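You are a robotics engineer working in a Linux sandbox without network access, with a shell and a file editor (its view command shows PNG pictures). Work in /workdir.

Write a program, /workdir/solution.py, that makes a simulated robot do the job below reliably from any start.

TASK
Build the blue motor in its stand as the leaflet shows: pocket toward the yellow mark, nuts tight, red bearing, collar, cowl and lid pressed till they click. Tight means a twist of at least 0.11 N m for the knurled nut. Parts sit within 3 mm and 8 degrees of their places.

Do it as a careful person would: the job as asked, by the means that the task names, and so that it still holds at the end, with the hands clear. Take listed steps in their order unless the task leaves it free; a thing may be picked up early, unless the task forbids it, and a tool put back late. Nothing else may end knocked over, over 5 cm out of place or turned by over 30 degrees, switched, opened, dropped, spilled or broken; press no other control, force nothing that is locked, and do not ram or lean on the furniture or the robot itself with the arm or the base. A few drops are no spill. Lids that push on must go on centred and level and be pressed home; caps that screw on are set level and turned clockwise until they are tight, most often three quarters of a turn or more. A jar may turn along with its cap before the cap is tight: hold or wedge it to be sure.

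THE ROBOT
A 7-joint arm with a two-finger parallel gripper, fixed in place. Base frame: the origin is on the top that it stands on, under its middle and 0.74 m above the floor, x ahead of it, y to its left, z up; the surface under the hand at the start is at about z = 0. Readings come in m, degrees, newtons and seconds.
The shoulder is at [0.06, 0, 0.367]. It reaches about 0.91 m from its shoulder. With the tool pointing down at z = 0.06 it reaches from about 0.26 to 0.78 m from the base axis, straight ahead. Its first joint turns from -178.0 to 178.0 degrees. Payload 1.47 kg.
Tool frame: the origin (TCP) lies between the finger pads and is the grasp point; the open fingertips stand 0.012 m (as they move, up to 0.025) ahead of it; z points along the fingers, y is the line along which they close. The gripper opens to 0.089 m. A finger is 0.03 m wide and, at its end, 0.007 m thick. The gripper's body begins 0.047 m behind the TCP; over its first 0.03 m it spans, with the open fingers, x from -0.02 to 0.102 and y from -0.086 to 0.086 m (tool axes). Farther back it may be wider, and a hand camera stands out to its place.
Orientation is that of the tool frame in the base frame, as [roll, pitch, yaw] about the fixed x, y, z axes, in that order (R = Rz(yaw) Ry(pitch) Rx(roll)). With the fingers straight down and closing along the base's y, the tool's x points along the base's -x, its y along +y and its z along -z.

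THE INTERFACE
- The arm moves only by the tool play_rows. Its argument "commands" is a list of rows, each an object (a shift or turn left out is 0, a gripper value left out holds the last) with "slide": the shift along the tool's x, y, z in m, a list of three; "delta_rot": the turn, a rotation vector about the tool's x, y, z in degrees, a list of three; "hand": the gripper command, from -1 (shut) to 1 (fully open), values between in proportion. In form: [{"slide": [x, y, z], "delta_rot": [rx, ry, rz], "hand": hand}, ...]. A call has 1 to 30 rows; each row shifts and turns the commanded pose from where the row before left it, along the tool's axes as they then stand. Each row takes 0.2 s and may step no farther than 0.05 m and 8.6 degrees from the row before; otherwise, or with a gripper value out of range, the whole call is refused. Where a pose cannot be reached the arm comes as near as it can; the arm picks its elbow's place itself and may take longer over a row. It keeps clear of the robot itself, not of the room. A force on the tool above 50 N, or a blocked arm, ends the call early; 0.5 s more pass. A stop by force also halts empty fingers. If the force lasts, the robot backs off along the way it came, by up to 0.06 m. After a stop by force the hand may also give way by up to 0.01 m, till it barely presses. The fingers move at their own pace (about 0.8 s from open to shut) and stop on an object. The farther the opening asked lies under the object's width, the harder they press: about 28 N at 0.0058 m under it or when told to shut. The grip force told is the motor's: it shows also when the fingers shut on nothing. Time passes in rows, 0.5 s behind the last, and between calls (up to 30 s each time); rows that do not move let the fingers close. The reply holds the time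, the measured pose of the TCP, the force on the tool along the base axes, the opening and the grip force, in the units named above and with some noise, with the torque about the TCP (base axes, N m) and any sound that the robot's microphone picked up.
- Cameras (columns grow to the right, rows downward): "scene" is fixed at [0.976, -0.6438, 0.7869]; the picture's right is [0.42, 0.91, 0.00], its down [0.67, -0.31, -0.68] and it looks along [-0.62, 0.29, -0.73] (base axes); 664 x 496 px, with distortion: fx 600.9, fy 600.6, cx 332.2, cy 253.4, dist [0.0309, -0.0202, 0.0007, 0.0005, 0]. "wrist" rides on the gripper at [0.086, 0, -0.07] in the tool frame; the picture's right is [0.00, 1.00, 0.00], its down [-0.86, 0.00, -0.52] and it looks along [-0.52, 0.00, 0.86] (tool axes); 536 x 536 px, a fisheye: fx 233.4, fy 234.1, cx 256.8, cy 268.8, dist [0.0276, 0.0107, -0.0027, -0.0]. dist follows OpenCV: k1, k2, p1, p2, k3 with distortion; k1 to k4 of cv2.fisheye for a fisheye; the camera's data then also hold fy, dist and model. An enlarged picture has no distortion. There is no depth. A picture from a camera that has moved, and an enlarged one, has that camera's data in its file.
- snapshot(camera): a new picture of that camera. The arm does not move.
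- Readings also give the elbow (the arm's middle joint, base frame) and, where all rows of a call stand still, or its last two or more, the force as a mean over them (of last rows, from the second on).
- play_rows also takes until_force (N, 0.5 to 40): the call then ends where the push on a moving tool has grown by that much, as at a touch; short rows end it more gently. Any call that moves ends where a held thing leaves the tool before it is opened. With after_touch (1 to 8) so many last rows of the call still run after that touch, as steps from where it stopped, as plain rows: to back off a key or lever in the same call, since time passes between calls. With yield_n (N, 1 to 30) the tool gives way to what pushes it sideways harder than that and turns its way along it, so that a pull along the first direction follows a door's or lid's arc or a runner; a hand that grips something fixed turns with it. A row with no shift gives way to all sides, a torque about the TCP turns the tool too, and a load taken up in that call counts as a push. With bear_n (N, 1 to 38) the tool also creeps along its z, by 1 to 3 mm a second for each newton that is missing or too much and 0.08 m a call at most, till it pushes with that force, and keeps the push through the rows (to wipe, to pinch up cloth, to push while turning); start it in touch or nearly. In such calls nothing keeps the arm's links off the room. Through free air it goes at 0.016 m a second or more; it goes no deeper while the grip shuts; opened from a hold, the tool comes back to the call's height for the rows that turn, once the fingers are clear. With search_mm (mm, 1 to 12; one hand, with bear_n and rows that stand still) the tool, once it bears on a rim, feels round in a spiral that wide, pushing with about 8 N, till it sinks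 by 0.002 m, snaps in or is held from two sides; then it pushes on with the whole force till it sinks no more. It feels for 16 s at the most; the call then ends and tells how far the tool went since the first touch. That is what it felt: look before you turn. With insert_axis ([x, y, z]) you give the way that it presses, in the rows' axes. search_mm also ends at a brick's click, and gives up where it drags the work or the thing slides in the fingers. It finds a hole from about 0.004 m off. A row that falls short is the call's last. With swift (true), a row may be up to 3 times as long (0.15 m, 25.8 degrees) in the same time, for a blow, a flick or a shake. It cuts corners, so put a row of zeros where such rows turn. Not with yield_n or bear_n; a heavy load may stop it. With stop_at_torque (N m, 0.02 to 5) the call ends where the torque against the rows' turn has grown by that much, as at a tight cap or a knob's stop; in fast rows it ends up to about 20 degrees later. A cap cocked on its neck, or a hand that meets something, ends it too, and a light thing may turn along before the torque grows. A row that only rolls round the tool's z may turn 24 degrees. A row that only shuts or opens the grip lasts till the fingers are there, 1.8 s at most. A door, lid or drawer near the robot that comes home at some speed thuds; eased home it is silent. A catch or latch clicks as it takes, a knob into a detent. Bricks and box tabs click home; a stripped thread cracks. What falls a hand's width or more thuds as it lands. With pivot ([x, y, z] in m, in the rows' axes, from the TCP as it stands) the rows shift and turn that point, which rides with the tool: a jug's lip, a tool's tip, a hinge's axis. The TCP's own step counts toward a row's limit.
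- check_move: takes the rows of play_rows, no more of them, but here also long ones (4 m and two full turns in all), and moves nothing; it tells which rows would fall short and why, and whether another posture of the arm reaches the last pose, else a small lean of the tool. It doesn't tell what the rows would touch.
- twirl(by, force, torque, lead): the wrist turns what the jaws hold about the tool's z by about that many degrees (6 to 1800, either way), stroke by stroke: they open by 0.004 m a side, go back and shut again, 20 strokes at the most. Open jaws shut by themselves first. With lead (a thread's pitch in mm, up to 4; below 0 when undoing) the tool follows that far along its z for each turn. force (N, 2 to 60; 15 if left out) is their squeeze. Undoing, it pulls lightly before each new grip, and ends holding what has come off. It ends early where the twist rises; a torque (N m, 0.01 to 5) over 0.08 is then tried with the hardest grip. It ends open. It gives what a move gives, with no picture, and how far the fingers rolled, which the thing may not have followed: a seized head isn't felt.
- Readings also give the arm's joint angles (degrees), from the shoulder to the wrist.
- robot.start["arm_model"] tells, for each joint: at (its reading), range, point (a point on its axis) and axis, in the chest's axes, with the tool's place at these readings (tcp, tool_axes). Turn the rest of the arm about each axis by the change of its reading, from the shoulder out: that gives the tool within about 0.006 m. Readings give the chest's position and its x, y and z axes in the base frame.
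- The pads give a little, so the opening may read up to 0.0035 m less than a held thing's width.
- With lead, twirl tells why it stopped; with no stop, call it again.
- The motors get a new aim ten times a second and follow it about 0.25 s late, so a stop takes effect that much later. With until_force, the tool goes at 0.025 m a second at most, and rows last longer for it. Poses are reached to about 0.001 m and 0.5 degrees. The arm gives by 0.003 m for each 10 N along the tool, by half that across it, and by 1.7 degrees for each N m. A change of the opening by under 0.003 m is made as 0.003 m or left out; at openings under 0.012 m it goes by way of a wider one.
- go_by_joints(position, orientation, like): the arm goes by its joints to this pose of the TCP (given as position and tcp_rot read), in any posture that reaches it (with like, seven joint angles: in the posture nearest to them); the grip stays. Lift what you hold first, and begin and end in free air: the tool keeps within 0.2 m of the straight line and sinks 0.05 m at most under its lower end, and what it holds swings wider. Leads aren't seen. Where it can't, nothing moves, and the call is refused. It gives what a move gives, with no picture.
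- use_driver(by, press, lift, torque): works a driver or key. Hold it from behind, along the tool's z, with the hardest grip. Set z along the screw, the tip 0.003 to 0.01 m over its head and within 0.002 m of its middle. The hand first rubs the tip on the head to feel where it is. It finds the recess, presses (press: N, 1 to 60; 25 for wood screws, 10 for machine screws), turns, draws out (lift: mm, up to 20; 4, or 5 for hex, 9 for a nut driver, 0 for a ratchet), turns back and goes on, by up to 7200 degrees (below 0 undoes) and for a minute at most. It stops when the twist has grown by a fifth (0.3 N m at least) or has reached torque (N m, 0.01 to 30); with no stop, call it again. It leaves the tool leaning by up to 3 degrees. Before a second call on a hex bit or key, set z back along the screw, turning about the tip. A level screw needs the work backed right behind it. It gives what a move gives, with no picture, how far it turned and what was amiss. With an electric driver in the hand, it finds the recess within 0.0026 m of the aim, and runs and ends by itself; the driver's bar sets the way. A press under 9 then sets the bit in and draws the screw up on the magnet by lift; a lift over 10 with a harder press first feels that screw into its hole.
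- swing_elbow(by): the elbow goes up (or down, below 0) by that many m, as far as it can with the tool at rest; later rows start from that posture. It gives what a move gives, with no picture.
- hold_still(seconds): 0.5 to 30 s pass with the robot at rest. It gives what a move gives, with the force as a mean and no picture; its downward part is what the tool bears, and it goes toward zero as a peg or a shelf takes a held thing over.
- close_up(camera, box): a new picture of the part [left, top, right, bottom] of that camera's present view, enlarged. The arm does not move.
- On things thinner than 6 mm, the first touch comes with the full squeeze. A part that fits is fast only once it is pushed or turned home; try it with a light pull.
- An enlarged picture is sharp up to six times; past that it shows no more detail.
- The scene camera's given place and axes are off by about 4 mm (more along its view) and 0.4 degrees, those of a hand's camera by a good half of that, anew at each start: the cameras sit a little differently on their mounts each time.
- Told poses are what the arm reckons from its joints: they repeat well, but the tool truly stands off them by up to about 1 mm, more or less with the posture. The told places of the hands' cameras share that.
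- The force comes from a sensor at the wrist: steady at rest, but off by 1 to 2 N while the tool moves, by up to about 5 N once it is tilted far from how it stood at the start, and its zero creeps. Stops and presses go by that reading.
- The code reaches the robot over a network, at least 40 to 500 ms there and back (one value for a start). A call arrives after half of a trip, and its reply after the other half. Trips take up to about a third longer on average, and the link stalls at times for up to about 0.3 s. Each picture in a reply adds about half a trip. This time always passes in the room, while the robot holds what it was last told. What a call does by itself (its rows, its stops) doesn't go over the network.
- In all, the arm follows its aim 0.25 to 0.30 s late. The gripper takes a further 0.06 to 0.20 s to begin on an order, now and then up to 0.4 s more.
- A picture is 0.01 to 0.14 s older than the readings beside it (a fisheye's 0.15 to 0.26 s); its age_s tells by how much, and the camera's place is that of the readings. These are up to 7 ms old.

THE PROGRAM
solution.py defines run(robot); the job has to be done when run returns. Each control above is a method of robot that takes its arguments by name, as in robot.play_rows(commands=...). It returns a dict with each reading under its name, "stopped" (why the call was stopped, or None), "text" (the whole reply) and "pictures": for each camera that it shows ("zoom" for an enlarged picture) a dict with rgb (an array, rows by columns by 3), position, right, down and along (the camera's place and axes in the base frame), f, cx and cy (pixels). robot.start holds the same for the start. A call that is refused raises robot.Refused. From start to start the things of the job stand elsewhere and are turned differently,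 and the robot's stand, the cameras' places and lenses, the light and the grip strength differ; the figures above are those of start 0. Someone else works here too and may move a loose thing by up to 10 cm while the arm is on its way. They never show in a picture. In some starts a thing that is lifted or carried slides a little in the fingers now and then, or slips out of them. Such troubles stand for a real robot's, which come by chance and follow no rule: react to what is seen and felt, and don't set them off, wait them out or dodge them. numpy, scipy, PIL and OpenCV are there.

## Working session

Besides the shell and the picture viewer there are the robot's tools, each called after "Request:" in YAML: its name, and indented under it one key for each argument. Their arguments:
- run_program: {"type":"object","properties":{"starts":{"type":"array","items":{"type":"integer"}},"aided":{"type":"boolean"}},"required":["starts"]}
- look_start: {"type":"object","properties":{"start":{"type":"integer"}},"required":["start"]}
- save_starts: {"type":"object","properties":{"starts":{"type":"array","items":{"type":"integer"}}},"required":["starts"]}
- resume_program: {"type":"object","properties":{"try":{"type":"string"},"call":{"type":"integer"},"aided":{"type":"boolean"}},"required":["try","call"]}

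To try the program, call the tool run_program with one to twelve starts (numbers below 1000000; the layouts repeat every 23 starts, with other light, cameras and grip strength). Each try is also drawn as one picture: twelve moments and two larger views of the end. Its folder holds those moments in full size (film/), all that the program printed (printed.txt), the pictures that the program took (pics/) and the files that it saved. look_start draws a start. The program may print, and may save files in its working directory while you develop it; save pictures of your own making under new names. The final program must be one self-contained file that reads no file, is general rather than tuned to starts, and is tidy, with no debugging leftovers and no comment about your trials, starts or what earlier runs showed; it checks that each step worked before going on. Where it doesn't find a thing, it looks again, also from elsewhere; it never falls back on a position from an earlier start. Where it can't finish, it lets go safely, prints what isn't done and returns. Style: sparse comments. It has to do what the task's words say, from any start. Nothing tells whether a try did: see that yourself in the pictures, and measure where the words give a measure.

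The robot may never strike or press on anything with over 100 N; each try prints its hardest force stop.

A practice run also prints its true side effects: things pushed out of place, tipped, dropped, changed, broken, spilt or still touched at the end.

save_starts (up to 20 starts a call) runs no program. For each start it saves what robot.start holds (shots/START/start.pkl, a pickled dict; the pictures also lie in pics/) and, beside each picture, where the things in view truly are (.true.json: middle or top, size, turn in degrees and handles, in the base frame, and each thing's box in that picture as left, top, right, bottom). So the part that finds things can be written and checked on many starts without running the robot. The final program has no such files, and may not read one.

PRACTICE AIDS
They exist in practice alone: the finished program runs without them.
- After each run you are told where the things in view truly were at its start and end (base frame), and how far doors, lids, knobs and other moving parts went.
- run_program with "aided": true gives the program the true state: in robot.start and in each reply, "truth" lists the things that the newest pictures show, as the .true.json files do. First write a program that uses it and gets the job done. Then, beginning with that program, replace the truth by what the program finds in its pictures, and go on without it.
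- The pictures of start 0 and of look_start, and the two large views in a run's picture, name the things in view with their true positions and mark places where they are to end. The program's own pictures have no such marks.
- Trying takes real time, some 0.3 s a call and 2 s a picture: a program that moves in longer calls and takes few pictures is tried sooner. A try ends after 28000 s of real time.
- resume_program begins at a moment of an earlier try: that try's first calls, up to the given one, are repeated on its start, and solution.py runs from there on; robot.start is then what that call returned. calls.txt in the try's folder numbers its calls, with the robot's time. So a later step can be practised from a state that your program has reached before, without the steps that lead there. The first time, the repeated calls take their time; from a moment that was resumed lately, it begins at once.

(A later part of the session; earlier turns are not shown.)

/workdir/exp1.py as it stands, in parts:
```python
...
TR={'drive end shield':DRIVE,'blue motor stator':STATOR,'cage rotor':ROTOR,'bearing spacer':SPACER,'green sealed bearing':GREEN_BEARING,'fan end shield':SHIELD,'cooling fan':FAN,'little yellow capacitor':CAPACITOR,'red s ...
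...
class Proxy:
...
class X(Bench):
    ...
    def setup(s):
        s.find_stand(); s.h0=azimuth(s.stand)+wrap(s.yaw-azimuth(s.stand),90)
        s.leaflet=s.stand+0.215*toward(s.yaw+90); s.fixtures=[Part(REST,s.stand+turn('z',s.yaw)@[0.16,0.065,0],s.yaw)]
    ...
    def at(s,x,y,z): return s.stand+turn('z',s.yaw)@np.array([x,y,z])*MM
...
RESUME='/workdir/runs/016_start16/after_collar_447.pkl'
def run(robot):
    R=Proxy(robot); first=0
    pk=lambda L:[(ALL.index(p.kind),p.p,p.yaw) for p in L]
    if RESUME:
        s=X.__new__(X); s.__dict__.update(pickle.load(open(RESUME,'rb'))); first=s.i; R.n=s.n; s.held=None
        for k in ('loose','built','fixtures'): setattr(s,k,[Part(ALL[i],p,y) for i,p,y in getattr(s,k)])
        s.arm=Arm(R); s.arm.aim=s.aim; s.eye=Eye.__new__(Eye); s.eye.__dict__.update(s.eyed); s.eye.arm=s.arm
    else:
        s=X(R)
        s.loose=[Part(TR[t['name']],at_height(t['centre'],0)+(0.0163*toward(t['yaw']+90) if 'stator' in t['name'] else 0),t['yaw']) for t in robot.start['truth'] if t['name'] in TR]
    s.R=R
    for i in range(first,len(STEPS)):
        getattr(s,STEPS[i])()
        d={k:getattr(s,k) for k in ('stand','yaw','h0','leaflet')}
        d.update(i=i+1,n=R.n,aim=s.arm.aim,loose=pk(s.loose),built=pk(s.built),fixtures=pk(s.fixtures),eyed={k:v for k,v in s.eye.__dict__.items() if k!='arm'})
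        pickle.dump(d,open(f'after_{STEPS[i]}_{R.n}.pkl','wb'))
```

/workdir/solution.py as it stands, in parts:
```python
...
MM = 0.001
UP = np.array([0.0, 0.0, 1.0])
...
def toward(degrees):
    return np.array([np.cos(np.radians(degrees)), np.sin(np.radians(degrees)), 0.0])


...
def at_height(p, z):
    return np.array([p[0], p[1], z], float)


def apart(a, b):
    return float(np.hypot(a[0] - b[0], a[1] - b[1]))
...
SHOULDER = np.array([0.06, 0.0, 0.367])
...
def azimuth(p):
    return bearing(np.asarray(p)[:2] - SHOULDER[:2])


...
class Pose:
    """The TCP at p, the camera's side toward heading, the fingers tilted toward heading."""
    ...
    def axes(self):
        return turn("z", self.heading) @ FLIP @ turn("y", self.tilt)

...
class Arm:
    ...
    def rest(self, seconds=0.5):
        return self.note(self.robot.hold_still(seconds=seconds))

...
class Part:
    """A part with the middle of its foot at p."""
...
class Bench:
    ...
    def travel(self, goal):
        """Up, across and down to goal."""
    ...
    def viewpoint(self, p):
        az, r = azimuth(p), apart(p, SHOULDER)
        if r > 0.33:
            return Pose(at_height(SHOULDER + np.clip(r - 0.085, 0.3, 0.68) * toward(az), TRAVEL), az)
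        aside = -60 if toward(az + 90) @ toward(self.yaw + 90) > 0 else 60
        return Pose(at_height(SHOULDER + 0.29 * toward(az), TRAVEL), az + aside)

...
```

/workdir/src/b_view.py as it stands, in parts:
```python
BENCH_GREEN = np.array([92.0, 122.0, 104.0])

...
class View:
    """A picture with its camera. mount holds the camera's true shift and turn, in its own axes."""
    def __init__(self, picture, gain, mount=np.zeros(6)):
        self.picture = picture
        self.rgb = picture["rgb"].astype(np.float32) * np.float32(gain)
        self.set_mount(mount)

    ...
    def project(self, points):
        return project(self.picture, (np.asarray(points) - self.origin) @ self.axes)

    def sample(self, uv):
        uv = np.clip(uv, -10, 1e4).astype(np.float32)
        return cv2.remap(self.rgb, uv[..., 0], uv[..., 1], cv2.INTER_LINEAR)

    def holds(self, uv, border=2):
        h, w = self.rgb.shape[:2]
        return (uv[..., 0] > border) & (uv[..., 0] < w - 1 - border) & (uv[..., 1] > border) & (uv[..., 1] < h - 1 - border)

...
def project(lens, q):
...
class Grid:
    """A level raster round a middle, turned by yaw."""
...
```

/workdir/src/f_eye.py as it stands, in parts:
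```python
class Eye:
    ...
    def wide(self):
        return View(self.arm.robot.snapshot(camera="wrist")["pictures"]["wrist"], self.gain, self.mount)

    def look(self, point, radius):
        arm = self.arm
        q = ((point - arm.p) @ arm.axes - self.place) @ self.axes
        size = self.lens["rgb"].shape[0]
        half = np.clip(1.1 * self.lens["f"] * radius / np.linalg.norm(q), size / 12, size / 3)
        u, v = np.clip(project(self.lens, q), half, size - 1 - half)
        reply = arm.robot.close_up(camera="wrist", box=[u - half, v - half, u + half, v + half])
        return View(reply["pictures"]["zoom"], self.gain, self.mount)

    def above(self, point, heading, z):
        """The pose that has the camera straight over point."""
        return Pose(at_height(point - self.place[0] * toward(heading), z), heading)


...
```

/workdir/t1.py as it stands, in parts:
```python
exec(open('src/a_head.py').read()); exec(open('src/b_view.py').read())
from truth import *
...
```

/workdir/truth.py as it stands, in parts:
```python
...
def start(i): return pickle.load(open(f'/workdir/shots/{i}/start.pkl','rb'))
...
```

View /workdir/v/a.png

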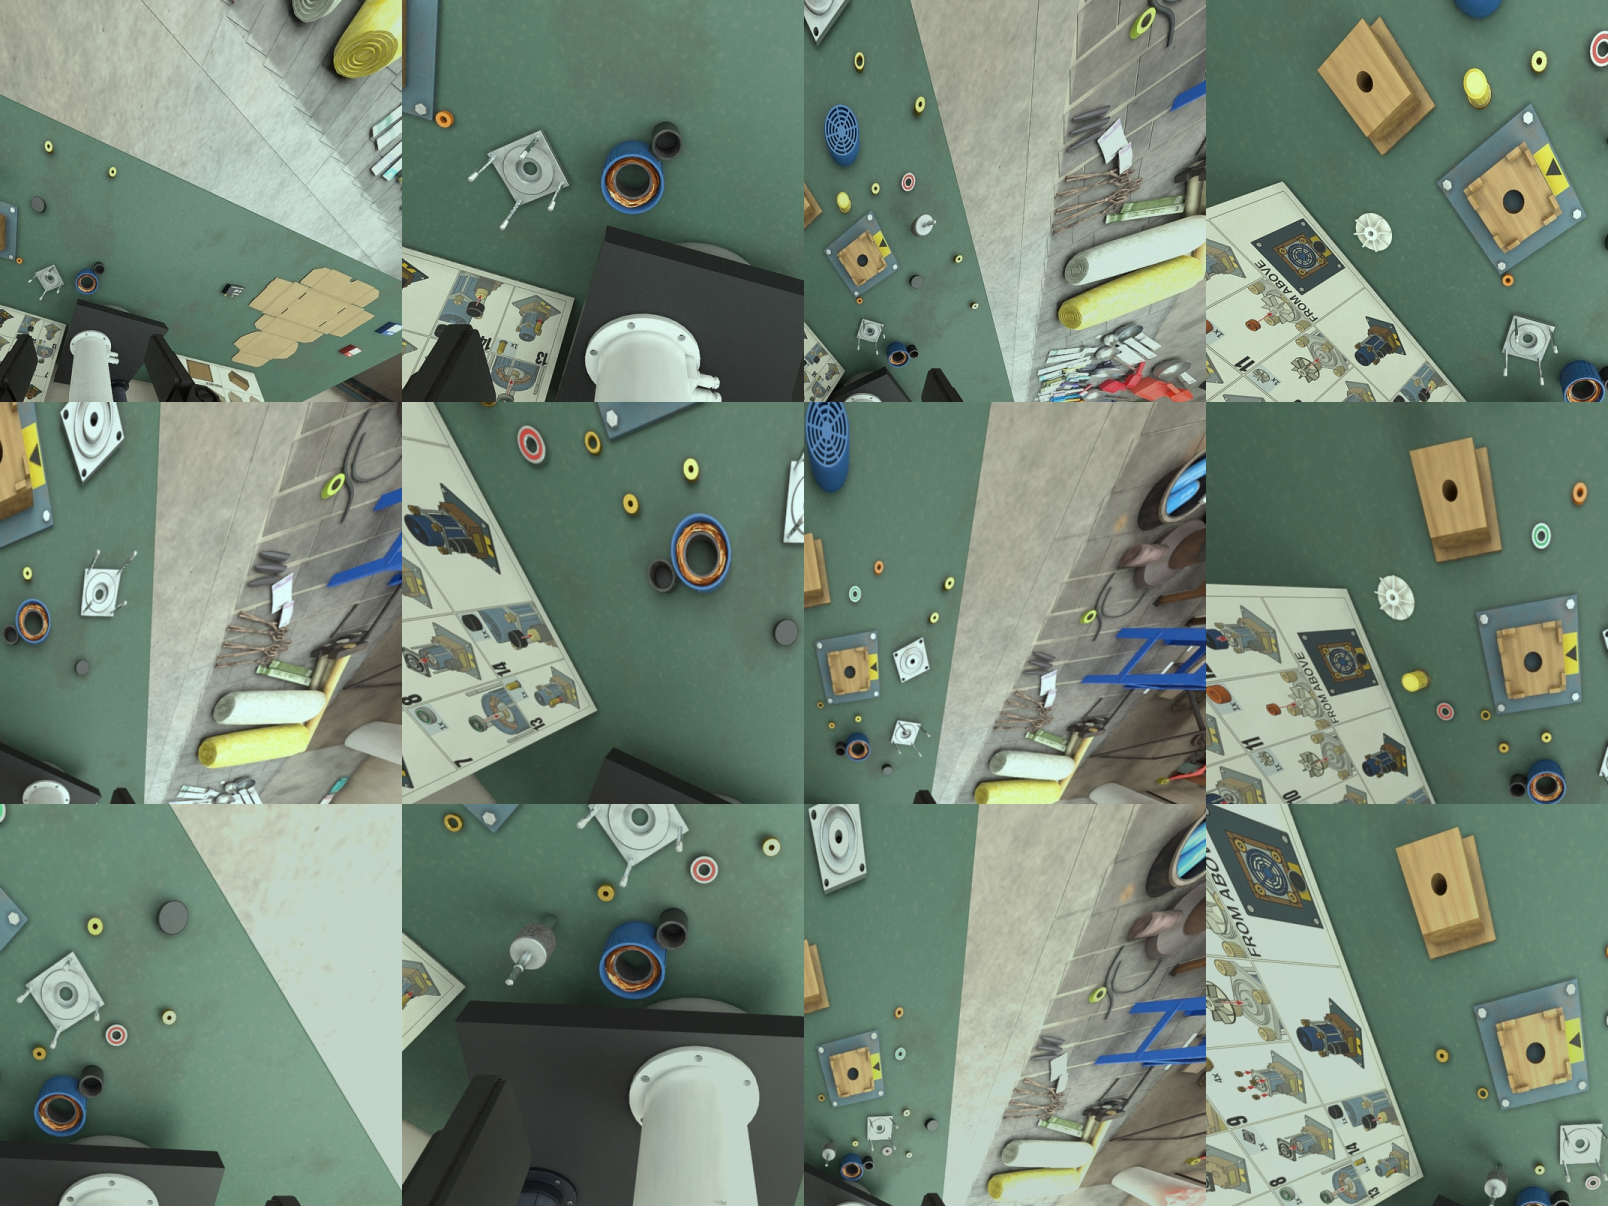

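```bash
cd /workdir && python3 - <<'EOF'
s=open('src/b_view.py').read()
s=s.replace("np.array([92.0, 122.0, 104.0])","np.array([101.0, 122.0, 109.0])")
s=s.replace('''self.rgb = picture["rgb"].astype(np.float32) * np.float32(gain)''','''self.rgb = np.minimum(picture["rgb"] * gain, 255 * gain.min()).astype(np.float32)''')
s+='''

def stitched(views, grid):
    """Views from one place as one picture that looks straight down; later ones cover earlier ones."""
    points = grid.points(0.0)
    rgb = np.zeros(points.shape, np.float32)
    for view in views:
        uv = view.project(points)
        rgb = np.where(view.holds(uv)[..., None], view.sample(uv), rgb)
    origin = views[0].origin
    right, down = (points[0, 1] - points[0, 0]) / grid.cell, (points[1, 0] - points[0, 0]) / grid.cell
    cx, cy = (origin - points[0, 0]) @ np.array([right, down]).T / grid.cell
    return View(dict(rgb=rgb, position=origin, right=right, down=down, along=-UP, f=origin[2] / grid.cell, cx=cx, cy=cy), np.ones(3))
'''
open('src/b_view.py','w').write(s)
s=open('src/f_eye.py').read()
a=s.index('    def look(self'); b=s.index('    def above(')
s=s[:a]+'''    def local(self, points):
        return ((points - self.arm.p) @ self.arm.axes - self.place) @ self.axes

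    def enlarged(self, middle, half):
        u, v = np.clip(middle, half, self.lens["rgb"].shape[0] - 1 - half)
        reply = self.arm.robot.close_up(camera="wrist", box=[u - half, v - half, u + half, v + half])
        return View(reply["pictures"]["zoom"], self.gain, self.mount)

    def look(self, point, radius):
        q = self.local(point)
        return self.enlarged(project(self.lens, q), np.clip(1.1 * self.lens["f"] * radius / np.linalg.norm(q), 45, 150))

    def sweep(self, middle, half_x, half_y, yaw):
        """A sharp picture of this part of the bench, put together from enlargements."""
        uv = project(self.lens, self.local(Grid(middle, half_x, half_y, 0.01, yaw).points(0.01))).reshape(-1, 2)
        low, high = uv.min(0), uv.max(0)
        counts = np.ceil((high - low) / 125).astype(int)
        half = max(45, ((high - low) / counts).max() / 2 + 3)
        tiles = [low + (np.array(k) + 0.5) * (high - low) / counts for k in np.ndindex(*counts)]
        tiles = [tile for tile in tiles if (np.abs(uv - tile) < half).all(1).sum() > 12]
        views = sorted((self.enlarged(tile, half) for tile in tiles), key=lambda view: view.picture["f"])
        return stitched([self.wide(), *views], Grid(middle, half_x + 0.06, half_y + 0.06, 0.5 * MM, yaw))

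'''+s[b:]
open('src/f_eye.py','w').write(s)
s=open('exp1.py').read()
a=s.index('STEPS=')
s=s[:a]+'''def run(robot):
    R=Proxy(robot); s=X(R); s.R=R; s.setup(); out=[]
    pk=lambda v:dict(v.picture,rgb=np.clip(v.rgb,0,255).astype(np.uint8),position=v.origin,right=v.axes[:,0],down=v.axes[:,1],along=v.axes[:,2])
    for x in (-0.26,0.02,0.3):
        c=s.at(x*1000,0,0); az=azimuth(c)
        s.travel(Pose(at_height(SHOULDER+np.clip(apart(c,SHOULDER)-0.04,0.33,0.64)*toward(az),0.33),az)); s.arm.rest()
        n=R.n; out.append(('sweep',c,pk(s.eye.sweep(c,0.16,0.235,s.yaw))))
    P=[Part(TR[t['name']],at_height(t['centre'],0)+(0.0163*toward(t['yaw']+90) if 'stator' in t['name'] else 0),t['yaw']) for t in robot.start['truth'] if t['name'] in TR]
    for p in sorted(P,key=lambda p:azimuth(p.p)):
        s.travel(s.viewpoint(p.p)); s.arm.rest(); out.append((p.kind.name,p.p,pk(s.eye.look(p.p+0.5*p.kind.height*UP,0.075))))
    pickle.dump((s.stand,s.yaw,s.eye.gain,out),open('gather.pkl','wb'))
'''
open('exp2.py','w').write(s)
EOF
cat src/[a-y]_*.py exp2.py > solution.py; python3 -c "import solution"
```

```text
(no output)
```

Request:
run_program:
  starts: [6,20,25,27,37,51,57,68]
  aided: true

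```text
start 6: the program ran to its end; ended at 95 s after 97 calls; force stops 0; side effects: none; picture: runs/018_start6/film.png
truly, at the start (base frame, m): drive end shield middle [0.3, 0.063, 0.04], turned -145.0 degrees; blue motor stator middle [0.178, 0.053, 0.025], turned 42.0 degrees; cage rotor middle [0.197, 0.151, 0.064], turned -139.0 degrees; bearing spacer middle [0.286, 0.228, 0.004], turned -64.0 degrees; green sealed bearing middle [0.456, 0.128, 0.004], turned 6.0 degrees; fan end shield middle [0.595, 0.362, 0.009], turned -134.0 degrees; cooling fan middle [0.698, 0.424, 0.006], turned 107.0 degrees; little yellow capacitor middle [0.531, 0.423, 0.022], turned 87.0 degrees; red sealed bearing middle [0.257, 0.002, 0.004], turned 58.0 degrees; knurled nut middle [0.23, 0.094, 0.007], turned 23.0 degrees; knurled nut middle [0.283, -0.056, 0.007], turned 95.0 degrees; knurled nut middle [0.369, 0.032, 0.007], turned -48.0 degrees; knurled nut middle [0.301, 0.296, 0.007], turned -27.0 degrees; fan collar middle [0.507, 0.175, 0.004], turned 164.0 degrees; blue fan cowl middle [0.588, 0.51, 0.018], turned -49.0 degrees; pocket lid middle [0.382, -0.045, 0.009], turned -62.0 degrees
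truly, at the end (base frame, m): drive end shield middle [0.3, 0.063, 0.04], turned -145.0 degrees; blue motor stator middle [0.178, 0.053, 0.025], turned 42.0 degrees; cage rotor middle [0.197, 0.151, 0.064], turned -139.0 degrees; bearing spacer middle [0.286, 0.228, 0.004], turned -64.0 degrees; green sealed bearing middle [0.456, 0.128, 0.004], turned 6.0 degrees; fan end shield middle [0.595, 0.362, 0.009], turned -134.0 degrees; cooling fan middle [0.698, 0.424, 0.006], turned 107.0 degrees; little yellow capacitor middle [0.531, 0.423, 0.022], turned 87.0 degrees; red sealed bearing middle [0.257, 0.002, 0.004], turned 58.0 degrees; knurled nut middle [0.23, 0.094, 0.007], turned 23.0 degrees; knurled nut middle [0.283, -0.056, 0.007], turned 95.0 degrees; knurled nut middle [0.369, 0.032, 0.007], turned -48.0 degrees; knurled nut middle [0.301, 0.296, 0.007], turned -27.0 degrees; fan collar middle [0.507, 0.175, 0.004], turned 164.0 degrees; blue fan cowl middle [0.588, 0.51, 0.018], turned -49.0 degrees; pocket lid middle [0.382, -0.045, 0.009], turned -62.0 degrees

start 20: the program ran to its end; ended at 122 s after 95 calls; force stops 0; side effects: none; picture: runs/018_start20/film.png
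truly, at the start (base frame, m): drive end shield middle [0.503, -0.128, 0.04], turned 0.0 degrees; blue motor stator middle [0.203, -0.038, 0.025], turned -1.0 degrees; cage rotor middle [0.832, -0.088, 0.064], turned 157.0 degrees; bearing spacer middle [0.574, -0.161, 0.004], turned 64.0 degrees; green sealed bearing middle [0.852, -0.196, 0.004], turned -65.0 degrees; fan end shield middle [0.727, -0.152, 0.009], turned -14.0 degrees; cooling fan middle [0.837, 0.026, 0.006], turned 2.0 degrees; little yellow capacitor middle [0.354, 0.166, 0.022], turned -44.0 degrees; red sealed bearing middle [0.459, 0.174, 0.004], turned 139.0 degrees; knurled nut middle [0.389, 0.023, 0.007], turned 113.0 degrees; knurled nut middle [0.587, -0.219, 0.007], turned -50.0 degrees; knurled nut middle [0.311, 0.022, 0.007], turned -156.0 degrees; knurled nut middle [0.76, -0.031, 0.007], turned -134.0 degrees; fan collar middle [0.395, -0.204, 0.004], turned -15.0 degrees; blue fan cowl middle [0.674, -0.064, 0.018], turned 174.0 degrees; pocket lid middle [0.407, -0.134, 0.009], turned -21.0 degrees
truly, at the end (base frame, m): drive end shield middle [0.503, -0.128, 0.04], turned 0.0 degrees; blue motor stator middle [0.203, -0.038, 0.025], turned -1.0 degrees; cage rotor middle [0.832, -0.088, 0.064], turned 157.0 degrees; bearing spacer middle [0.574, -0.161, 0.004], turned 64.0 degrees; green sealed bearing middle [0.852, -0.196, 0.004], turned -65.0 degrees; fan end shield middle [0.727, -0.152, 0.009], turned -14.0 degrees; cooling fan middle [0.837, 0.026, 0.006], turned 2.0 degrees; little yellow capacitor middle [0.354, 0.166, 0.022], turned -44.0 degrees; red sealed bearing middle [0.459, 0.174, 0.004], turned 139.0 degrees; knurled nut middle [0.389, 0.023, 0.007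], turned 113.0 degrees; knurled nut middle [0.587, -0.219, 0.007], turned -50.0 degrees; knurled nut middle [0.311, 0.022, 0.007], turned -156.0 degrees; knurled nut middle [0.76, -0.031, 0.007], turned -134.0 degrees; fan collar middle [0.395, -0.204, 0.004], turned -15.0 degrees; blue fan cowl middle [0.674, -0.064, 0.018], turned 174.0 degrees; pocket lid middle [0.407, -0.134, 0.009], turned -21.0 degrees

start 25: the program ran to its end; ended at 110 s after 101 calls; force stops 0; side effects: none; picture: runs/018_start25/film.png
truly, at the start (base frame, m): drive end shield middle [0.271, -0.004, 0.04], turned -160.0 degrees; blue motor stator middle [0.427, 0.263, 0.025], turned -92.0 degrees; cage rotor middle [0.541, -0.052, 0.064], turned 136.0 degrees; bearing spacer middle [0.552, 0.05, 0.004], turned -159.0 degrees; green sealed bearing middle [0.795, 0.095, 0.004], turned 133.0 degrees; fan end shield middle [0.875, 0.134, 0.009], turned -105.0 degrees; cooling fan middle [0.809, -0.026, 0.006], turned 105.0 degrees; little yellow capacitor middle [0.429, 0.144, 0.022], turned 42.0 degrees; red sealed bearing middle [0.624, 0.238, 0.004], turned 63.0 degrees; knurled nut middle [0.272, 0.204, 0.007], turned -53.0 degrees; knurled nut middle [0.35, -0.049, 0.007], turned 79.0 degrees; knurled nut middle [0.712, -0.06, 0.007], turned -102.0 degrees; knurled nut middle [0.461, 0.024, 0.007], turned 55.0 degrees; fan collar middle [0.789, 0.051, 0.004], turned 69.0 degrees; blue fan cowl middle [0.655, 0.021, 0.018], turned 153.0 degrees; pocket lid middle [0.292, 0.137, 0.009], turned -21.0 degrees
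truly, at the end (base frame, m): drive end shield middle [0.271, -0.004, 0.04], turned -160.0 degrees; blue motor stator middle [0.427, 0.263, 0.025], turned -92.0 degrees; cage rotor middle [0.541, -0.052, 0.064], turned 136.0 degrees; bearing spacer middle [0.552, 0.05, 0.004], turned -159.0 degrees; green sealed bearing middle [0.795, 0.095, 0.004], turned 133.0 degrees; fan end shield middle [0.875, 0.134, 0.009], turned -105.0 degrees; cooling fan middle [0.809, -0.026, 0.006], turned 105.0 degrees; little yellow capacitor middle [0.429, 0.144, 0.022], turned 42.0 degrees; red sealed bearing middle [0.624, 0.238, 0.004], turned 63.0 degrees; knurled nut middle [0.272, 0.204, 0.007], turned -53.0 degrees; knurled nut middle [0.35, -0.049, 0.007], turned 79.0 degrees; knurled nut middle [0.712, -0.06, 0.007], turned -102.0 degrees; knurled nut middle [0.461, 0.024, 0.007], turned 55.0 degrees; fan collar middle [0.789, 0.051, 0.004], turned 69.0 degrees; blue fan cowl middle [0.655, 0.021, 0.018], turned 153.0 degrees; pocket lid middle [0.292, 0.137, 0.009], turned -21.0 degrees

start 27: the program ran to its end; ended at 106 s after 101 calls; force stops 0; side effects: none; picture: runs/018_start27/film.png
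truly, at the start (base frame, m): drive end shield middle [0.422, 0.187, 0.04], turned 160.0 degrees; blue motor stator middle [0.183, 0.248, 0.025], turned 51.0 degrees; cage rotor middle [0.734, 0.526, 0.064], turned -83.0 degrees; bearing spacer middle [0.54, 0.534, 0.004], turned 85.0 degrees; green sealed bearing middle [0.269, 0.254, 0.004], turned -140.0 degrees; fan end shield middle [0.644, 0.469, 0.009], turned 179.0 degrees; cooling fan middle [0.314, 0.498, 0.006], turned 146.0 degrees; little yellow capacitor middle [0.278, 0.385, 0.022], turned 82.0 degrees; red sealed bearing middle [0.547, 0.248, 0.004], turned 107.0 degrees; knurled nut middle [0.205, 0.452, 0.007], turned 121.0 degrees; knurled nut middle [0.383, 0.081, 0.007], turned -142.0 degrees; knurled nut middle [0.497, 0.228, 0.007], turned 65.0 degrees; knurled nut middle [0.307, 0.224, 0.007], turned -168.0 degrees; fan collar middle [0.599, 0.577, 0.004], turned -119.0 degrees; blue fan cowl middle [0.471, 0.389, 0.018], turned 69.0 degrees; pocket lid middle [0.472, 0.281, 0.009], turned -168.0 degrees
truly, at the end (base frame, m): drive end shield middle [0.422, 0.187, 0.04], turned 160.0 degrees; blue motor stator middle [0.183, 0.248, 0.025], turned 51.0 degrees; cage rotor middle [0.734, 0.526, 0.064], turned -83.0 degrees; bearing spacer middle [0.54, 0.534, 0.004], turned 85.0 degrees; green sealed bearing middle [0.269, 0.254, 0.004], turned -140.0 degrees; fan end shield middle [0.644, 0.469, 0.009], turned 179.0 degrees; cooling fan middle [0.314, 0.498, 0.006], turned 146.0 degrees; little yellow capacitor middle [0.278, 0.385, 0.022], turned 82.0 degrees; red sealed bearing middle [0.547, 0.248, 0.004], turned 107.0 degrees; knurled nut middle [0.205, 0.452, 0.007], turned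 121.0 degrees; knurled nut middle [0.383, 0.081, 0.007], turned -142.0 degrees; knurled nut middle [0.497, 0.228, 0.007], turned 65.0 degrees; knurled nut middle [0.307, 0.224, 0.007], turned -168.0 degrees; fan collar middle [0.599, 0.577, 0.004], turned -119.0 degrees; blue fan cowl middle [0.471, 0.389, 0.018], turned 69.0 degrees; pocket lid middle [0.472, 0.281, 0.009], turned -168.0 degrees

start 37: the program ran to its end; ended at 105 s after 97 calls; force stops 0; side effects: none; picture: runs/018_start37/film.png
truly, at the start (base frame, m): drive end shield middle [0.328, -0.132, 0.04], turned -48.0 degrees; blue motor stator middle [0.11, -0.18, 0.025], turned 146.0 degrees; cage rotor middle [0.658, 0.011, 0.064], turned -19.0 degrees; bearing spacer middle [0.419, -0.244, 0.004], turned -42.0 degrees; green sealed bearing middle [0.227, -0.157, 0.004], turned 144.0 degrees; fan end shield middle [0.684, -0.296, 0.009], turned -176.0 degrees; cooling fan middle [0.678, -0.168, 0.006], turned 10.0 degrees; little yellow capacitor middle [0.192, -0.015, 0.022], turned 172.0 degrees; red sealed bearing middle [0.524, -0.03, 0.004], turned -108.0 degrees; knurled nut middle [0.288, -0.006, 0.007], turned 64.0 degrees; knurled nut middle [0.208, -0.243, 0.007], turned -171.0 degrees; knurled nut middle [0.379, -0.226, 0.007], turned -152.0 degrees; knurled nut middle [0.445, -0.285, 0.007], turned -94.0 degrees; fan collar middle [0.429, -0.321, 0.004], turned -103.0 degrees; blue fan cowl middle [0.825, -0.265, 0.018], turned 110.0 degrees; pocket lid middle [0.544, -0.23, 0.009], turned -128.0 degrees
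truly, at the end (base frame, m): drive end shield middle [0.328, -0.132, 0.04], turned -48.0 degrees; blue motor stator middle [0.11, -0.18, 0.025], turned 146.0 degrees; cage rotor middle [0.658, 0.011, 0.064], turned -19.0 degrees; bearing spacer middle [0.419, -0.244, 0.004], turned -42.0 degrees; green sealed bearing middle [0.227, -0.157, 0.004], turned 144.0 degrees; fan end shield middle [0.684, -0.296, 0.009], turned -176.0 degrees; cooling fan middle [0.678, -0.168, 0.006], turned 10.0 degrees; little yellow capacitor middle [0.192, -0.015, 0.022], turned 172.0 degrees; red sealed bearing middle [0.524, -0.03, 0.004], turned -108.0 degrees; knurled nut middle [0.288, -0.006, 0.007], turned 64.0 degrees; knurled nut middle [0.208, -0.243, 0.007], turned -171.0 degrees; knurled nut middle [0.379, -0.226, 0.007], turned -152.0 degrees; knurled nut middle [0.445, -0.285, 0.007], turned -94.0 degrees; fan collar middle [0.429, -0.321, 0.004], turned -103.0 degrees; blue fan cowl middle [0.825, -0.265, 0.018], turned 110.0 degrees; pocket lid middle [0.544, -0.23, 0.009], turned -128.0 degrees

start 51: the program ran to its end; ended at 109 s after 103 calls; force stops 0; side effects: none; picture: runs/018_start51/film.png
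truly, at the start (base frame, m): drive end shield middle [0.369, -0.338, 0.04], turned -38.0 degrees; blue motor stator middle [0.234, -0.317, 0.025], turned 85.0 degrees; cage rotor middle [0.339, -0.152, 0.064], turned -6.0 degrees; bearing spacer middle [0.597, -0.277, 0.004], turned -138.0 degrees; green sealed bearing middle [0.769, -0.179, 0.004], turned 89.0 degrees; fan end shield middle [0.722, -0.373, 0.009], turned 177.0 degrees; cooling fan middle [0.661, -0.269, 0.006], turned -165.0 degrees; little yellow capacitor middle [0.327, -0.255, 0.022], turned 59.0 degrees; red sealed bearing middle [0.56, -0.075, 0.004], turned 79.0 degrees; knurled nut middle [0.076, -0.316, 0.007], turned 156.0 degrees; knurled nut middle [0.228, -0.163, 0.007], turned 155.0 degrees; knurled nut middle [0.514, -0.349, 0.007], turned -121.0 degrees; knurled nut middle [0.243, -0.427, 0.007], turned -40.0 degrees; fan collar middle [0.372, -0.222, 0.004], turned -26.0 degrees; blue fan cowl middle [0.839, -0.244, 0.018], turned 27.0 degrees; pocket lid middle [0.529, -0.128, 0.009], turned 115.0 degrees
truly, at the end (base frame, m): drive end shield middle [0.369, -0.338, 0.04], turned -38.0 degrees; blue motor stator middle [0.234, -0.317, 0.025], turned 85.0 degrees; cage rotor middle [0.339, -0.152, 0.064], turned -6.0 degrees; bearing spacer middle [0.597, -0.277, 0.004], turned -138.0 degrees; green sealed bearing middle [0.769, -0.179, 0.004], turned 89.0 degrees; fan end shield middle [0.722, -0.373, 0.009], turned 177.0 degrees; cooling fan middle [0.661, -0.269, 0.006], turned -165.0 degrees; little yellow capacitor middle [0.327, -0.255, 0.022], turned 59.0 degrees; red sealed bearing middle [0.56, -0.075, 0.004], turned 79.0 degrees; knurled nut middle [0.076,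 -0.316, 0.007], turned 156.0 degrees; knurled nut middle [0.228, -0.163, 0.007], turned 155.0 degrees; knurled nut middle [0.514, -0.349, 0.007], turned -121.0 degrees; knurled nut middle [0.243, -0.427, 0.007], turned -40.0 degrees; fan collar middle [0.372, -0.222, 0.004], turned -26.0 degrees; blue fan cowl middle [0.839, -0.244, 0.018], turned 27.0 degrees; pocket lid middle [0.529, -0.128, 0.009], turned 115.0 degrees

start 57: the program ran to its end; ended at 119 s after 98 calls; force stops 0; side effects: none; picture: runs/018_start57/film.png
truly, at the start (base frame, m): drive end shield middle [0.232, -0.117, 0.04], turned 49.0 degrees; blue motor stator middle [0.464, 0.093, 0.025], turned 126.0 degrees; cage rotor middle [0.587, -0.096, 0.064], turned -2.0 degrees; bearing spacer middle [0.349, 0.122, 0.004], turned 53.0 degrees; green sealed bearing middle [0.685, -0.108, 0.004], turned 19.0 degrees; fan end shield middle [0.762, -0.026, 0.009], turned 87.0 degrees; cooling fan middle [0.757, -0.136, 0.006], turned -31.0 degrees; little yellow capacitor middle [0.506, -0.053, 0.022], turned -62.0 degrees; red sealed bearing middle [0.467, -0.126, 0.004], turned -143.0 degrees; knurled nut middle [0.431, -0.044, 0.007], turned 37.0 degrees; knurled nut middle [0.639, -0.004, 0.007], turned -69.0 degrees; knurled nut middle [0.317, -0.038, 0.007], turned -175.0 degrees; knurled nut middle [0.64, 0.159, 0.007], turned 130.0 degrees; fan collar middle [0.383, -0.126, 0.004], turned -169.0 degrees; blue fan cowl middle [0.895, -0.098, 0.018], turned 104.0 degrees; pocket lid middle [0.275, 0.097, 0.009], turned -14.0 degrees
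truly, at the end (base frame, m): drive end shield middle [0.232, -0.117, 0.04], turned 49.0 degrees; blue motor stator middle [0.464, 0.093, 0.025], turned 126.0 degrees; cage rotor middle [0.587, -0.096, 0.064], turned -2.0 degrees; bearing spacer middle [0.349, 0.122, 0.004], turned 53.0 degrees; green sealed bearing middle [0.685, -0.108, 0.004], turned 19.0 degrees; fan end shield middle [0.762, -0.026, 0.009], turned 87.0 degrees; cooling fan middle [0.757, -0.136, 0.006], turned -31.0 degrees; little yellow capacitor middle [0.506, -0.053, 0.022], turned -62.0 degrees; red sealed bearing middle [0.467, -0.126, 0.004], turned -143.0 degrees; knurled nut middle [0.431, -0.044, 0.007], turned 37.0 degrees; knurled nut middle [0.639, -0.004, 0.007], turned -69.0 degrees; knurled nut middle [0.317, -0.038, 0.007], turned -175.0 degrees; knurled nut middle [0.64, 0.159, 0.007], turned 130.0 degrees; fan collar middle [0.383, -0.126, 0.004], turned -169.0 degrees; blue fan cowl middle [0.895, -0.098, 0.018], turned 104.0 degrees; pocket lid middle [0.275, 0.097, 0.009], turned -14.0 degrees

start 68: the program ran to its end; ended at 111 s after 100 calls; force stops 0; side effects: none; picture: runs/018_start68/film.png
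truly, at the start (base frame, m): drive end shield middle [0.338, 0.093, 0.04], turned 102.0 degrees; blue motor stator middle [0.161, 0.292, 0.025], turned -119.0 degrees; cage rotor middle [0.592, 0.484, 0.064], turned -50.0 degrees; bearing spacer middle [0.381, 0.449, 0.004], turned -28.0 degrees; green sealed bearing middle [0.31, 0.426, 0.004], turned 146.0 degrees; fan end shield middle [0.522, 0.35, 0.009], turned 42.0 degrees; cooling fan middle [0.56, 0.562, 0.006], turned 137.0 degrees; little yellow capacitor middle [0.259, 0.322, 0.022], turned -133.0 degrees; red sealed bearing middle [0.191, 0.105, 0.004], turned -72.0 degrees; knurled nut middle [0.59, 0.38, 0.007], turned -32.0 degrees; knurled nut middle [0.3, 0.234, 0.007], turned -19.0 degrees; knurled nut middle [0.53, 0.462, 0.007], turned -130.0 degrees; knurled nut middle [0.418, 0.394, 0.007], turned 3.0 degrees; fan collar middle [0.482, 0.574, 0.004], turned 139.0 degrees; blue fan cowl middle [0.708, 0.459, 0.018], turned -161.0 degrees; pocket lid middle [0.202, 0.194, 0.009], turned -89.0 degrees
truly, at the end (base frame, m): drive end shield middle [0.338, 0.093, 0.04], turned 102.0 degrees; blue motor stator middle [0.161, 0.292, 0.025], turned -119.0 degrees; cage rotor middle [0.592, 0.484, 0.064], turned -50.0 degrees; bearing spacer middle [0.381, 0.449, 0.004], turned -28.0 degrees; green sealed bearing middle [0.31, 0.426, 0.004], turned 146.0 degrees; fan end shield middle [0.522, 0.35, 0.009], turned 42.0 degrees; cooling fan middle [0.56, 0.562, 0.006], turned 137.0 degrees; little yellow capacitor middle [0.259, 0.322, 0.022], turned -133.0 degrees; red sealed bearing middle [0.191, 0.105, 0.004], turned -72.0 degrees; knurled nut middle [0.59, 0.38, 0.007], turned -32.0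 degrees; knurled nut middle [0.3, 0.234, 0.007], turned -19.0 degrees; knurled nut middle [0.418, 0.394, 0.007], turned 3.0 degrees; fan collar middle [0.482, 0.574, 0.004], turned 139.0 degrees; blue fan cowl middle [0.708, 0.459, 0.018], turned -161.0 degrees; pocket lid middle [0.202, 0.194, 0.009], turned -89.0 degrees; leaflet middle [0.186, 0.583, 0.133], turned 46.0 degrees
```

```bash
cd /workdir && ls && wc -l src/*.py && cat src/a_head.py src/b_view.py src/c_edges.py
```

```text
base.py
dev.py
exp1.py
exp2.py
gather.py
kin0.py
layouts.pkl
mont.py
pics
rect.py
runs
shots
solution.py
src
start0
t1.py
t10.py
t11.py
t2.py
t3.py
t4.py
t5.py
t6.py
t7.py
t8.py
t9.py
truth.py
v
   43 src/a_head.py
   95 src/b_view.py
   86 src/c_edges.py
  122 src/d_arm.py
  100 src/e_parts.py
   78 src/f_eye.py
  115 src/g_grasp.py
   73 src/h_find.py
  195 src/i_bench.py
  907 total
"""Builds the capacitor motor of the leaflet in its stand.

Lengths are in metres and angles in degrees, except in the part drawings, which are in millimetres.
"""
from dataclasses import dataclass
from functools import cache

import cv2
import numpy as np
from scipy.optimize import least_squares
from scipy.spatial.transform import Rotation

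MM = 0.001
UP = np.array([0.0, 0.0, 1.0])


def turn(axis, degrees):
    c, s = np.cos(np.radians(degrees)), np.sin(np.radians(degrees))
    i, j = {"x": (1, 2), "y": (2, 0), "z": (0, 1)}[axis]
    m = np.eye(3)
    m[i, i] = m[j, j] = c
    m[i, j], m[j, i] = -s, s
    return m


def wrap(degrees, period=360.0):
    return (degrees + period / 2) % period - period / 2


def toward(degrees):
    return np.array([np.cos(np.radians(degrees)), np.sin(np.radians(degrees)), 0.0])


def bearing(v):
    return float(np.degrees(np.arctan2(v[1], v[0])))


def at_height(p, z):
    return np.array([p[0], p[1], z], float)


def apart(a, b):
    return float(np.hypot(a[0] - b[0], a[1] - b[1]))
BENCH_GREEN = np.array([101.0, 122.0, 109.0])


def colour_gain(rgb):
    """Gain that gives the green bench top its reference colour."""
    px = cv2.blur(rgb, (3, 3)).reshape(-1, 3).astype(float)
    r, g, b = px.T
    green = px[(g > 1.04 * r) & (g > b) & (g > 40) & (g < 1.9 * r) & (g < 1.6 * b)]
    return BENCH_GREEN / np.median(green, axis=0) if len(green) > 500 else np.ones(3)


class View:
    """A picture with its camera. mount holds the camera's true shift and turn, in its own axes."""

    def __init__(self, picture, gain, mount=np.zeros(6)):
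        self.picture = picture
        self.rgb = np.minimum(picture["rgb"] * gain, 255 * gain.min()).astype(np.float32)
        self.set_mount(mount)

    def set_mount(self, mount):
        told = np.array([self.picture[k] for k in ("right", "down", "along")], float).T
        self.origin = self.picture["position"] + told @ mount[:3]
        self.axes = told @ Rotation.from_rotvec(mount[3:]).as_matrix()

    def project(self, points):
        return project(self.picture, (np.asarray(points) - self.origin) @ self.axes)

    def sample(self, uv):
        uv = np.clip(uv, -10, 1e4).astype(np.float32)
        return cv2.remap(self.rgb, uv[..., 0], uv[..., 1], cv2.INTER_LINEAR)

    def holds(self, uv, border=2):
        h, w = self.rgb.shape[:2]
        return (uv[..., 0] > border) & (uv[..., 0] < w - 1 - border) & (uv[..., 1] > border) & (uv[..., 1] < h - 1 - border)

    def plan(self, grid, z):
        """The picture as seen from straight above, true for things at height z."""
        return self.sample(self.project(grid.points(z)))


def project(lens, q):
    x, y, z = np.moveaxis(q, -1, 0)
    if lens.get("model") == "fisheye":
        r = np.hypot(x, y) + 1e-12
        t = np.arctan2(r, z)
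        t = t * np.polyval([*lens["dist"][::-1], 1], t * t)
        x, y = x / r * t, y / r * t
    else:
        x, y = x / np.maximum(z, 1e-3), y / np.maximum(z, 1e-3)
        if lens.get("model") == "radial":
            k1, k2, _, _, k3 = lens["dist"]
            grow = np.polyval([k3, k2, k1, 1], np.minimum(x * x + y * y, 1.0))
            x, y = x * grow, y * grow
    return np.stack([lens["f"] * x + lens["cx"], lens.get("fy", lens["f"]) * y + lens["cy"]], -1)


class Grid:
    """A level raster round a middle, turned by yaw."""

    def __init__(self, middle, half_x, half_y, cell, yaw=0.0):
        self.cell = cell
        x, y = np.meshgrid(*(np.arange(-round(h / cell), round(h / cell) + 1) * cell for h in (half_x, half_y)))
        self.xy = np.stack([x, y], -1) @ turn("z", yaw)[:2, :2].T + np.asarray(middle)[:2]

    def points(self, z):
        return np.dstack([self.xy, np.full(self.xy.shape[:2], z)])

    def ring_mean(self, image, inner, outer):
        n = int(outer / self.cell + 1)
        r = np.hypot(*np.mgrid[-n:n + 1, -n:n + 1]) * self.cell
        kernel = np.clip((outer - r) / self.cell + 0.5, 0, 1)
        if inner > 0:
            kernel *= np.clip((r - inner) / self.cell + 0.5, 0, 1)
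        return cv2.filter2D(image.astype(np.float32), -1, np.float32(kernel / kernel.sum()))

    def peaks(self, score, floor, spacing, count=8):
        score, found = score.copy(), []
        while len(found) < count and score.max() > floor:
            i = np.unravel_index(score.argmax(), score.shape)
            found.append((float(score[i]), self.xy[i].copy()))
            score[np.linalg.norm(self.xy - self.xy[i], axis=-1) < spacing] = -np.inf
        return found


def stitched(views, grid):
    """Views from one place as one picture that looks straight down; later ones cover earlier ones."""
    points = grid.points(0.0)
    rgb = np.zeros(points.shape, np.float32)
    for view in views:
        uv = view.project(points)
        rgb = np.where(view.holds(uv)[..., None], view.sample(uv), rgb)
    origin = views[0].origin
    right, down = (points[0, 1] - points[0, 0]) / grid.cell, (points[1, 0] - points[0, 0]) / grid.cell
    cx, cy = (origin - points[0, 0]) @ np.array([right, down]).T / grid.cell
    return View(dict(rgb=rgb, position=origin, right=right, down=down, along=-UP, f=origin[2] / grid.cell, cx=cx, cy=cy), np.ones(3))
# How the colour inside an edge differs from that outside; ANY takes each kind of change.
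ANY = (0.0, 0.0, 0.0)
LIGHT, DARK = (0.58, 0.58, 0.58), (-0.58, -0.58, -0.58)
RED, GREEN, BLUE = (0.82, -0.41, -0.41), (-0.82, 0.41, -0.41), (-0.71, 0.0, 0.71)
YELLOW, WARM = (0.6, 0.45, -0.66), (0.9, 0.3, -0.3)


def less(tone):
    return tuple(-c for c in tone)


def circle(r, z, tone, x=0.0, y=0.0, count=60):
    """Edges are rows of place, outward direction and tone."""
    out = np.array([toward(a) for a in np.linspace(0, 360, count, endpoint=False)])
    return np.hstack([(r * out + [x, y, z]) * MM, out, np.tile(tone, (len(out), 1))])


def side(x, y0, y1, z, tone, turns=(0, 90, 180, 270)):
    y = np.linspace(y0, y1, int(abs(y1 - y0) / 2) + 2)
    return np.array([[*turn("z", a) @ [x * MM, v * MM, z * MM], *toward(a), *tone] for a in turns for v in y])


def corners(offset):
    return [(offset, offset), (-offset, offset), (-offset, -offset), (offset, -offset)]


def placed(edges, p, axes):
    return np.hstack([edges[:, :3] @ axes.T + p, edges[:, 3:6] @ axes.T, edges[:, 6:]])


def contrast(change, tone):
    signed = (change * tone).sum(-1)
    return np.where(np.any(tone != 0, -1), signed, np.linalg.norm(change, axis=-1))


def edge_strength(view, edges, gap=0.5 * MM):
    inner, outer = (view.project(edges[..., :3] + s * gap * edges[..., 3:6]) for s in (-1, 1))
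    change = contrast(view.sample(inner) - view.sample(outer), edges[..., 6:])
    return (np.tanh(change / 30) * view.holds(inner)).mean(-1)


def find_edges(view, edges, reach):
    """For each edge point: the picture's edge next to it, its normal per mm, and whether there is one."""
    p, out = edges[:, :3], edges[:, 3:6]
    uv = view.project(p)
    along = view.project(p + MM * np.cross(UP, out)) - uv
    along /= np.linalg.norm(along, axis=1, keepdims=True)
    normal = along[:, ::-1] * [1, -1]
    per_mm = ((view.project(p + MM * out) - uv) * normal).sum(1, keepdims=True)
    normal *= np.sign(per_mm)
    per_mm = np.abs(per_mm)
    half = max(2.5, reach / MM * np.median(per_mm))
    s = np.arange(-int(2 * half) - 6, int(2 * half) + 7) / 2
    lines = uv[:, None] + s[:, None] * normal[:, None]
    profile = sum(view.sample(lines + k * along[:, None]) for k in (-2, 0, 2)) / 3
    profile = cv2.GaussianBlur(profile, (7, 1), 1.5)
    change = contrast(profile[:, :-4] - profile[:, 4:], edges[:, None, 6:])
    s = s[2:-2]
    crest = (change[:, 1:-1] >= change[:, :-2]) & (change[:, 1:-1] > change[:, 2:]) & (np.abs(s[1:-1]) <= half)
    merit = crest * np.sqrt(np.maximum(change[:, 1:-1], 0)) * np.exp(-0.5 * (s[1:-1] / half) ** 2)
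    i, rows = merit.argmax(1) + 1, np.arange(len(p))
    a, b, c = change[rows, i - 1], change[rows, i], change[rows, i + 1]
    offset = s[i] + 0.25 * (a - c) / np.minimum(a - 2 * b + c, -1e-6)
    good = (merit.max(1) > 0) & (b > 5) & view.holds(uv, half + 3)
    return uv + offset[:, None] * normal, normal / per_mm, good


def fit_edges(scene, start, reaches=(1.5, 0.8, 0.5), prior=None):
    """Moves the numbers that scene() turns into (view, edges) pairs till the edges lie on the pictures'.

    Gives the numbers and the share of edge points that were found in place.
    """
    x = np.array(start, float)
    for reach in reaches:
        found = [find_edges(view, edges, reach * MM) for view, edges in scene(x)]

        def misses(x):
            return np.concatenate([(((view.project(edges[:, :3]) - uv) * normal).sum(1))[good]
                                   for (view, edges), (uv, normal, good) in zip(scene(x), found)])

        if len(misses(x)) < 8:
            return x, 0.0
        held = (lambda x: (x - start) * prior) if prior is not None else (lambda x: [])
        x = least_squares(lambda x: np.r_[misses(x), held(x)], x, loss="cauchy", f_scale=0.2 * reach,
                          x_scale="jac", max_nfev=15).x
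    return x, float((np.abs(misses(x)) < 0.35).sum() / sum(len(good) for _, _, good in found))
```

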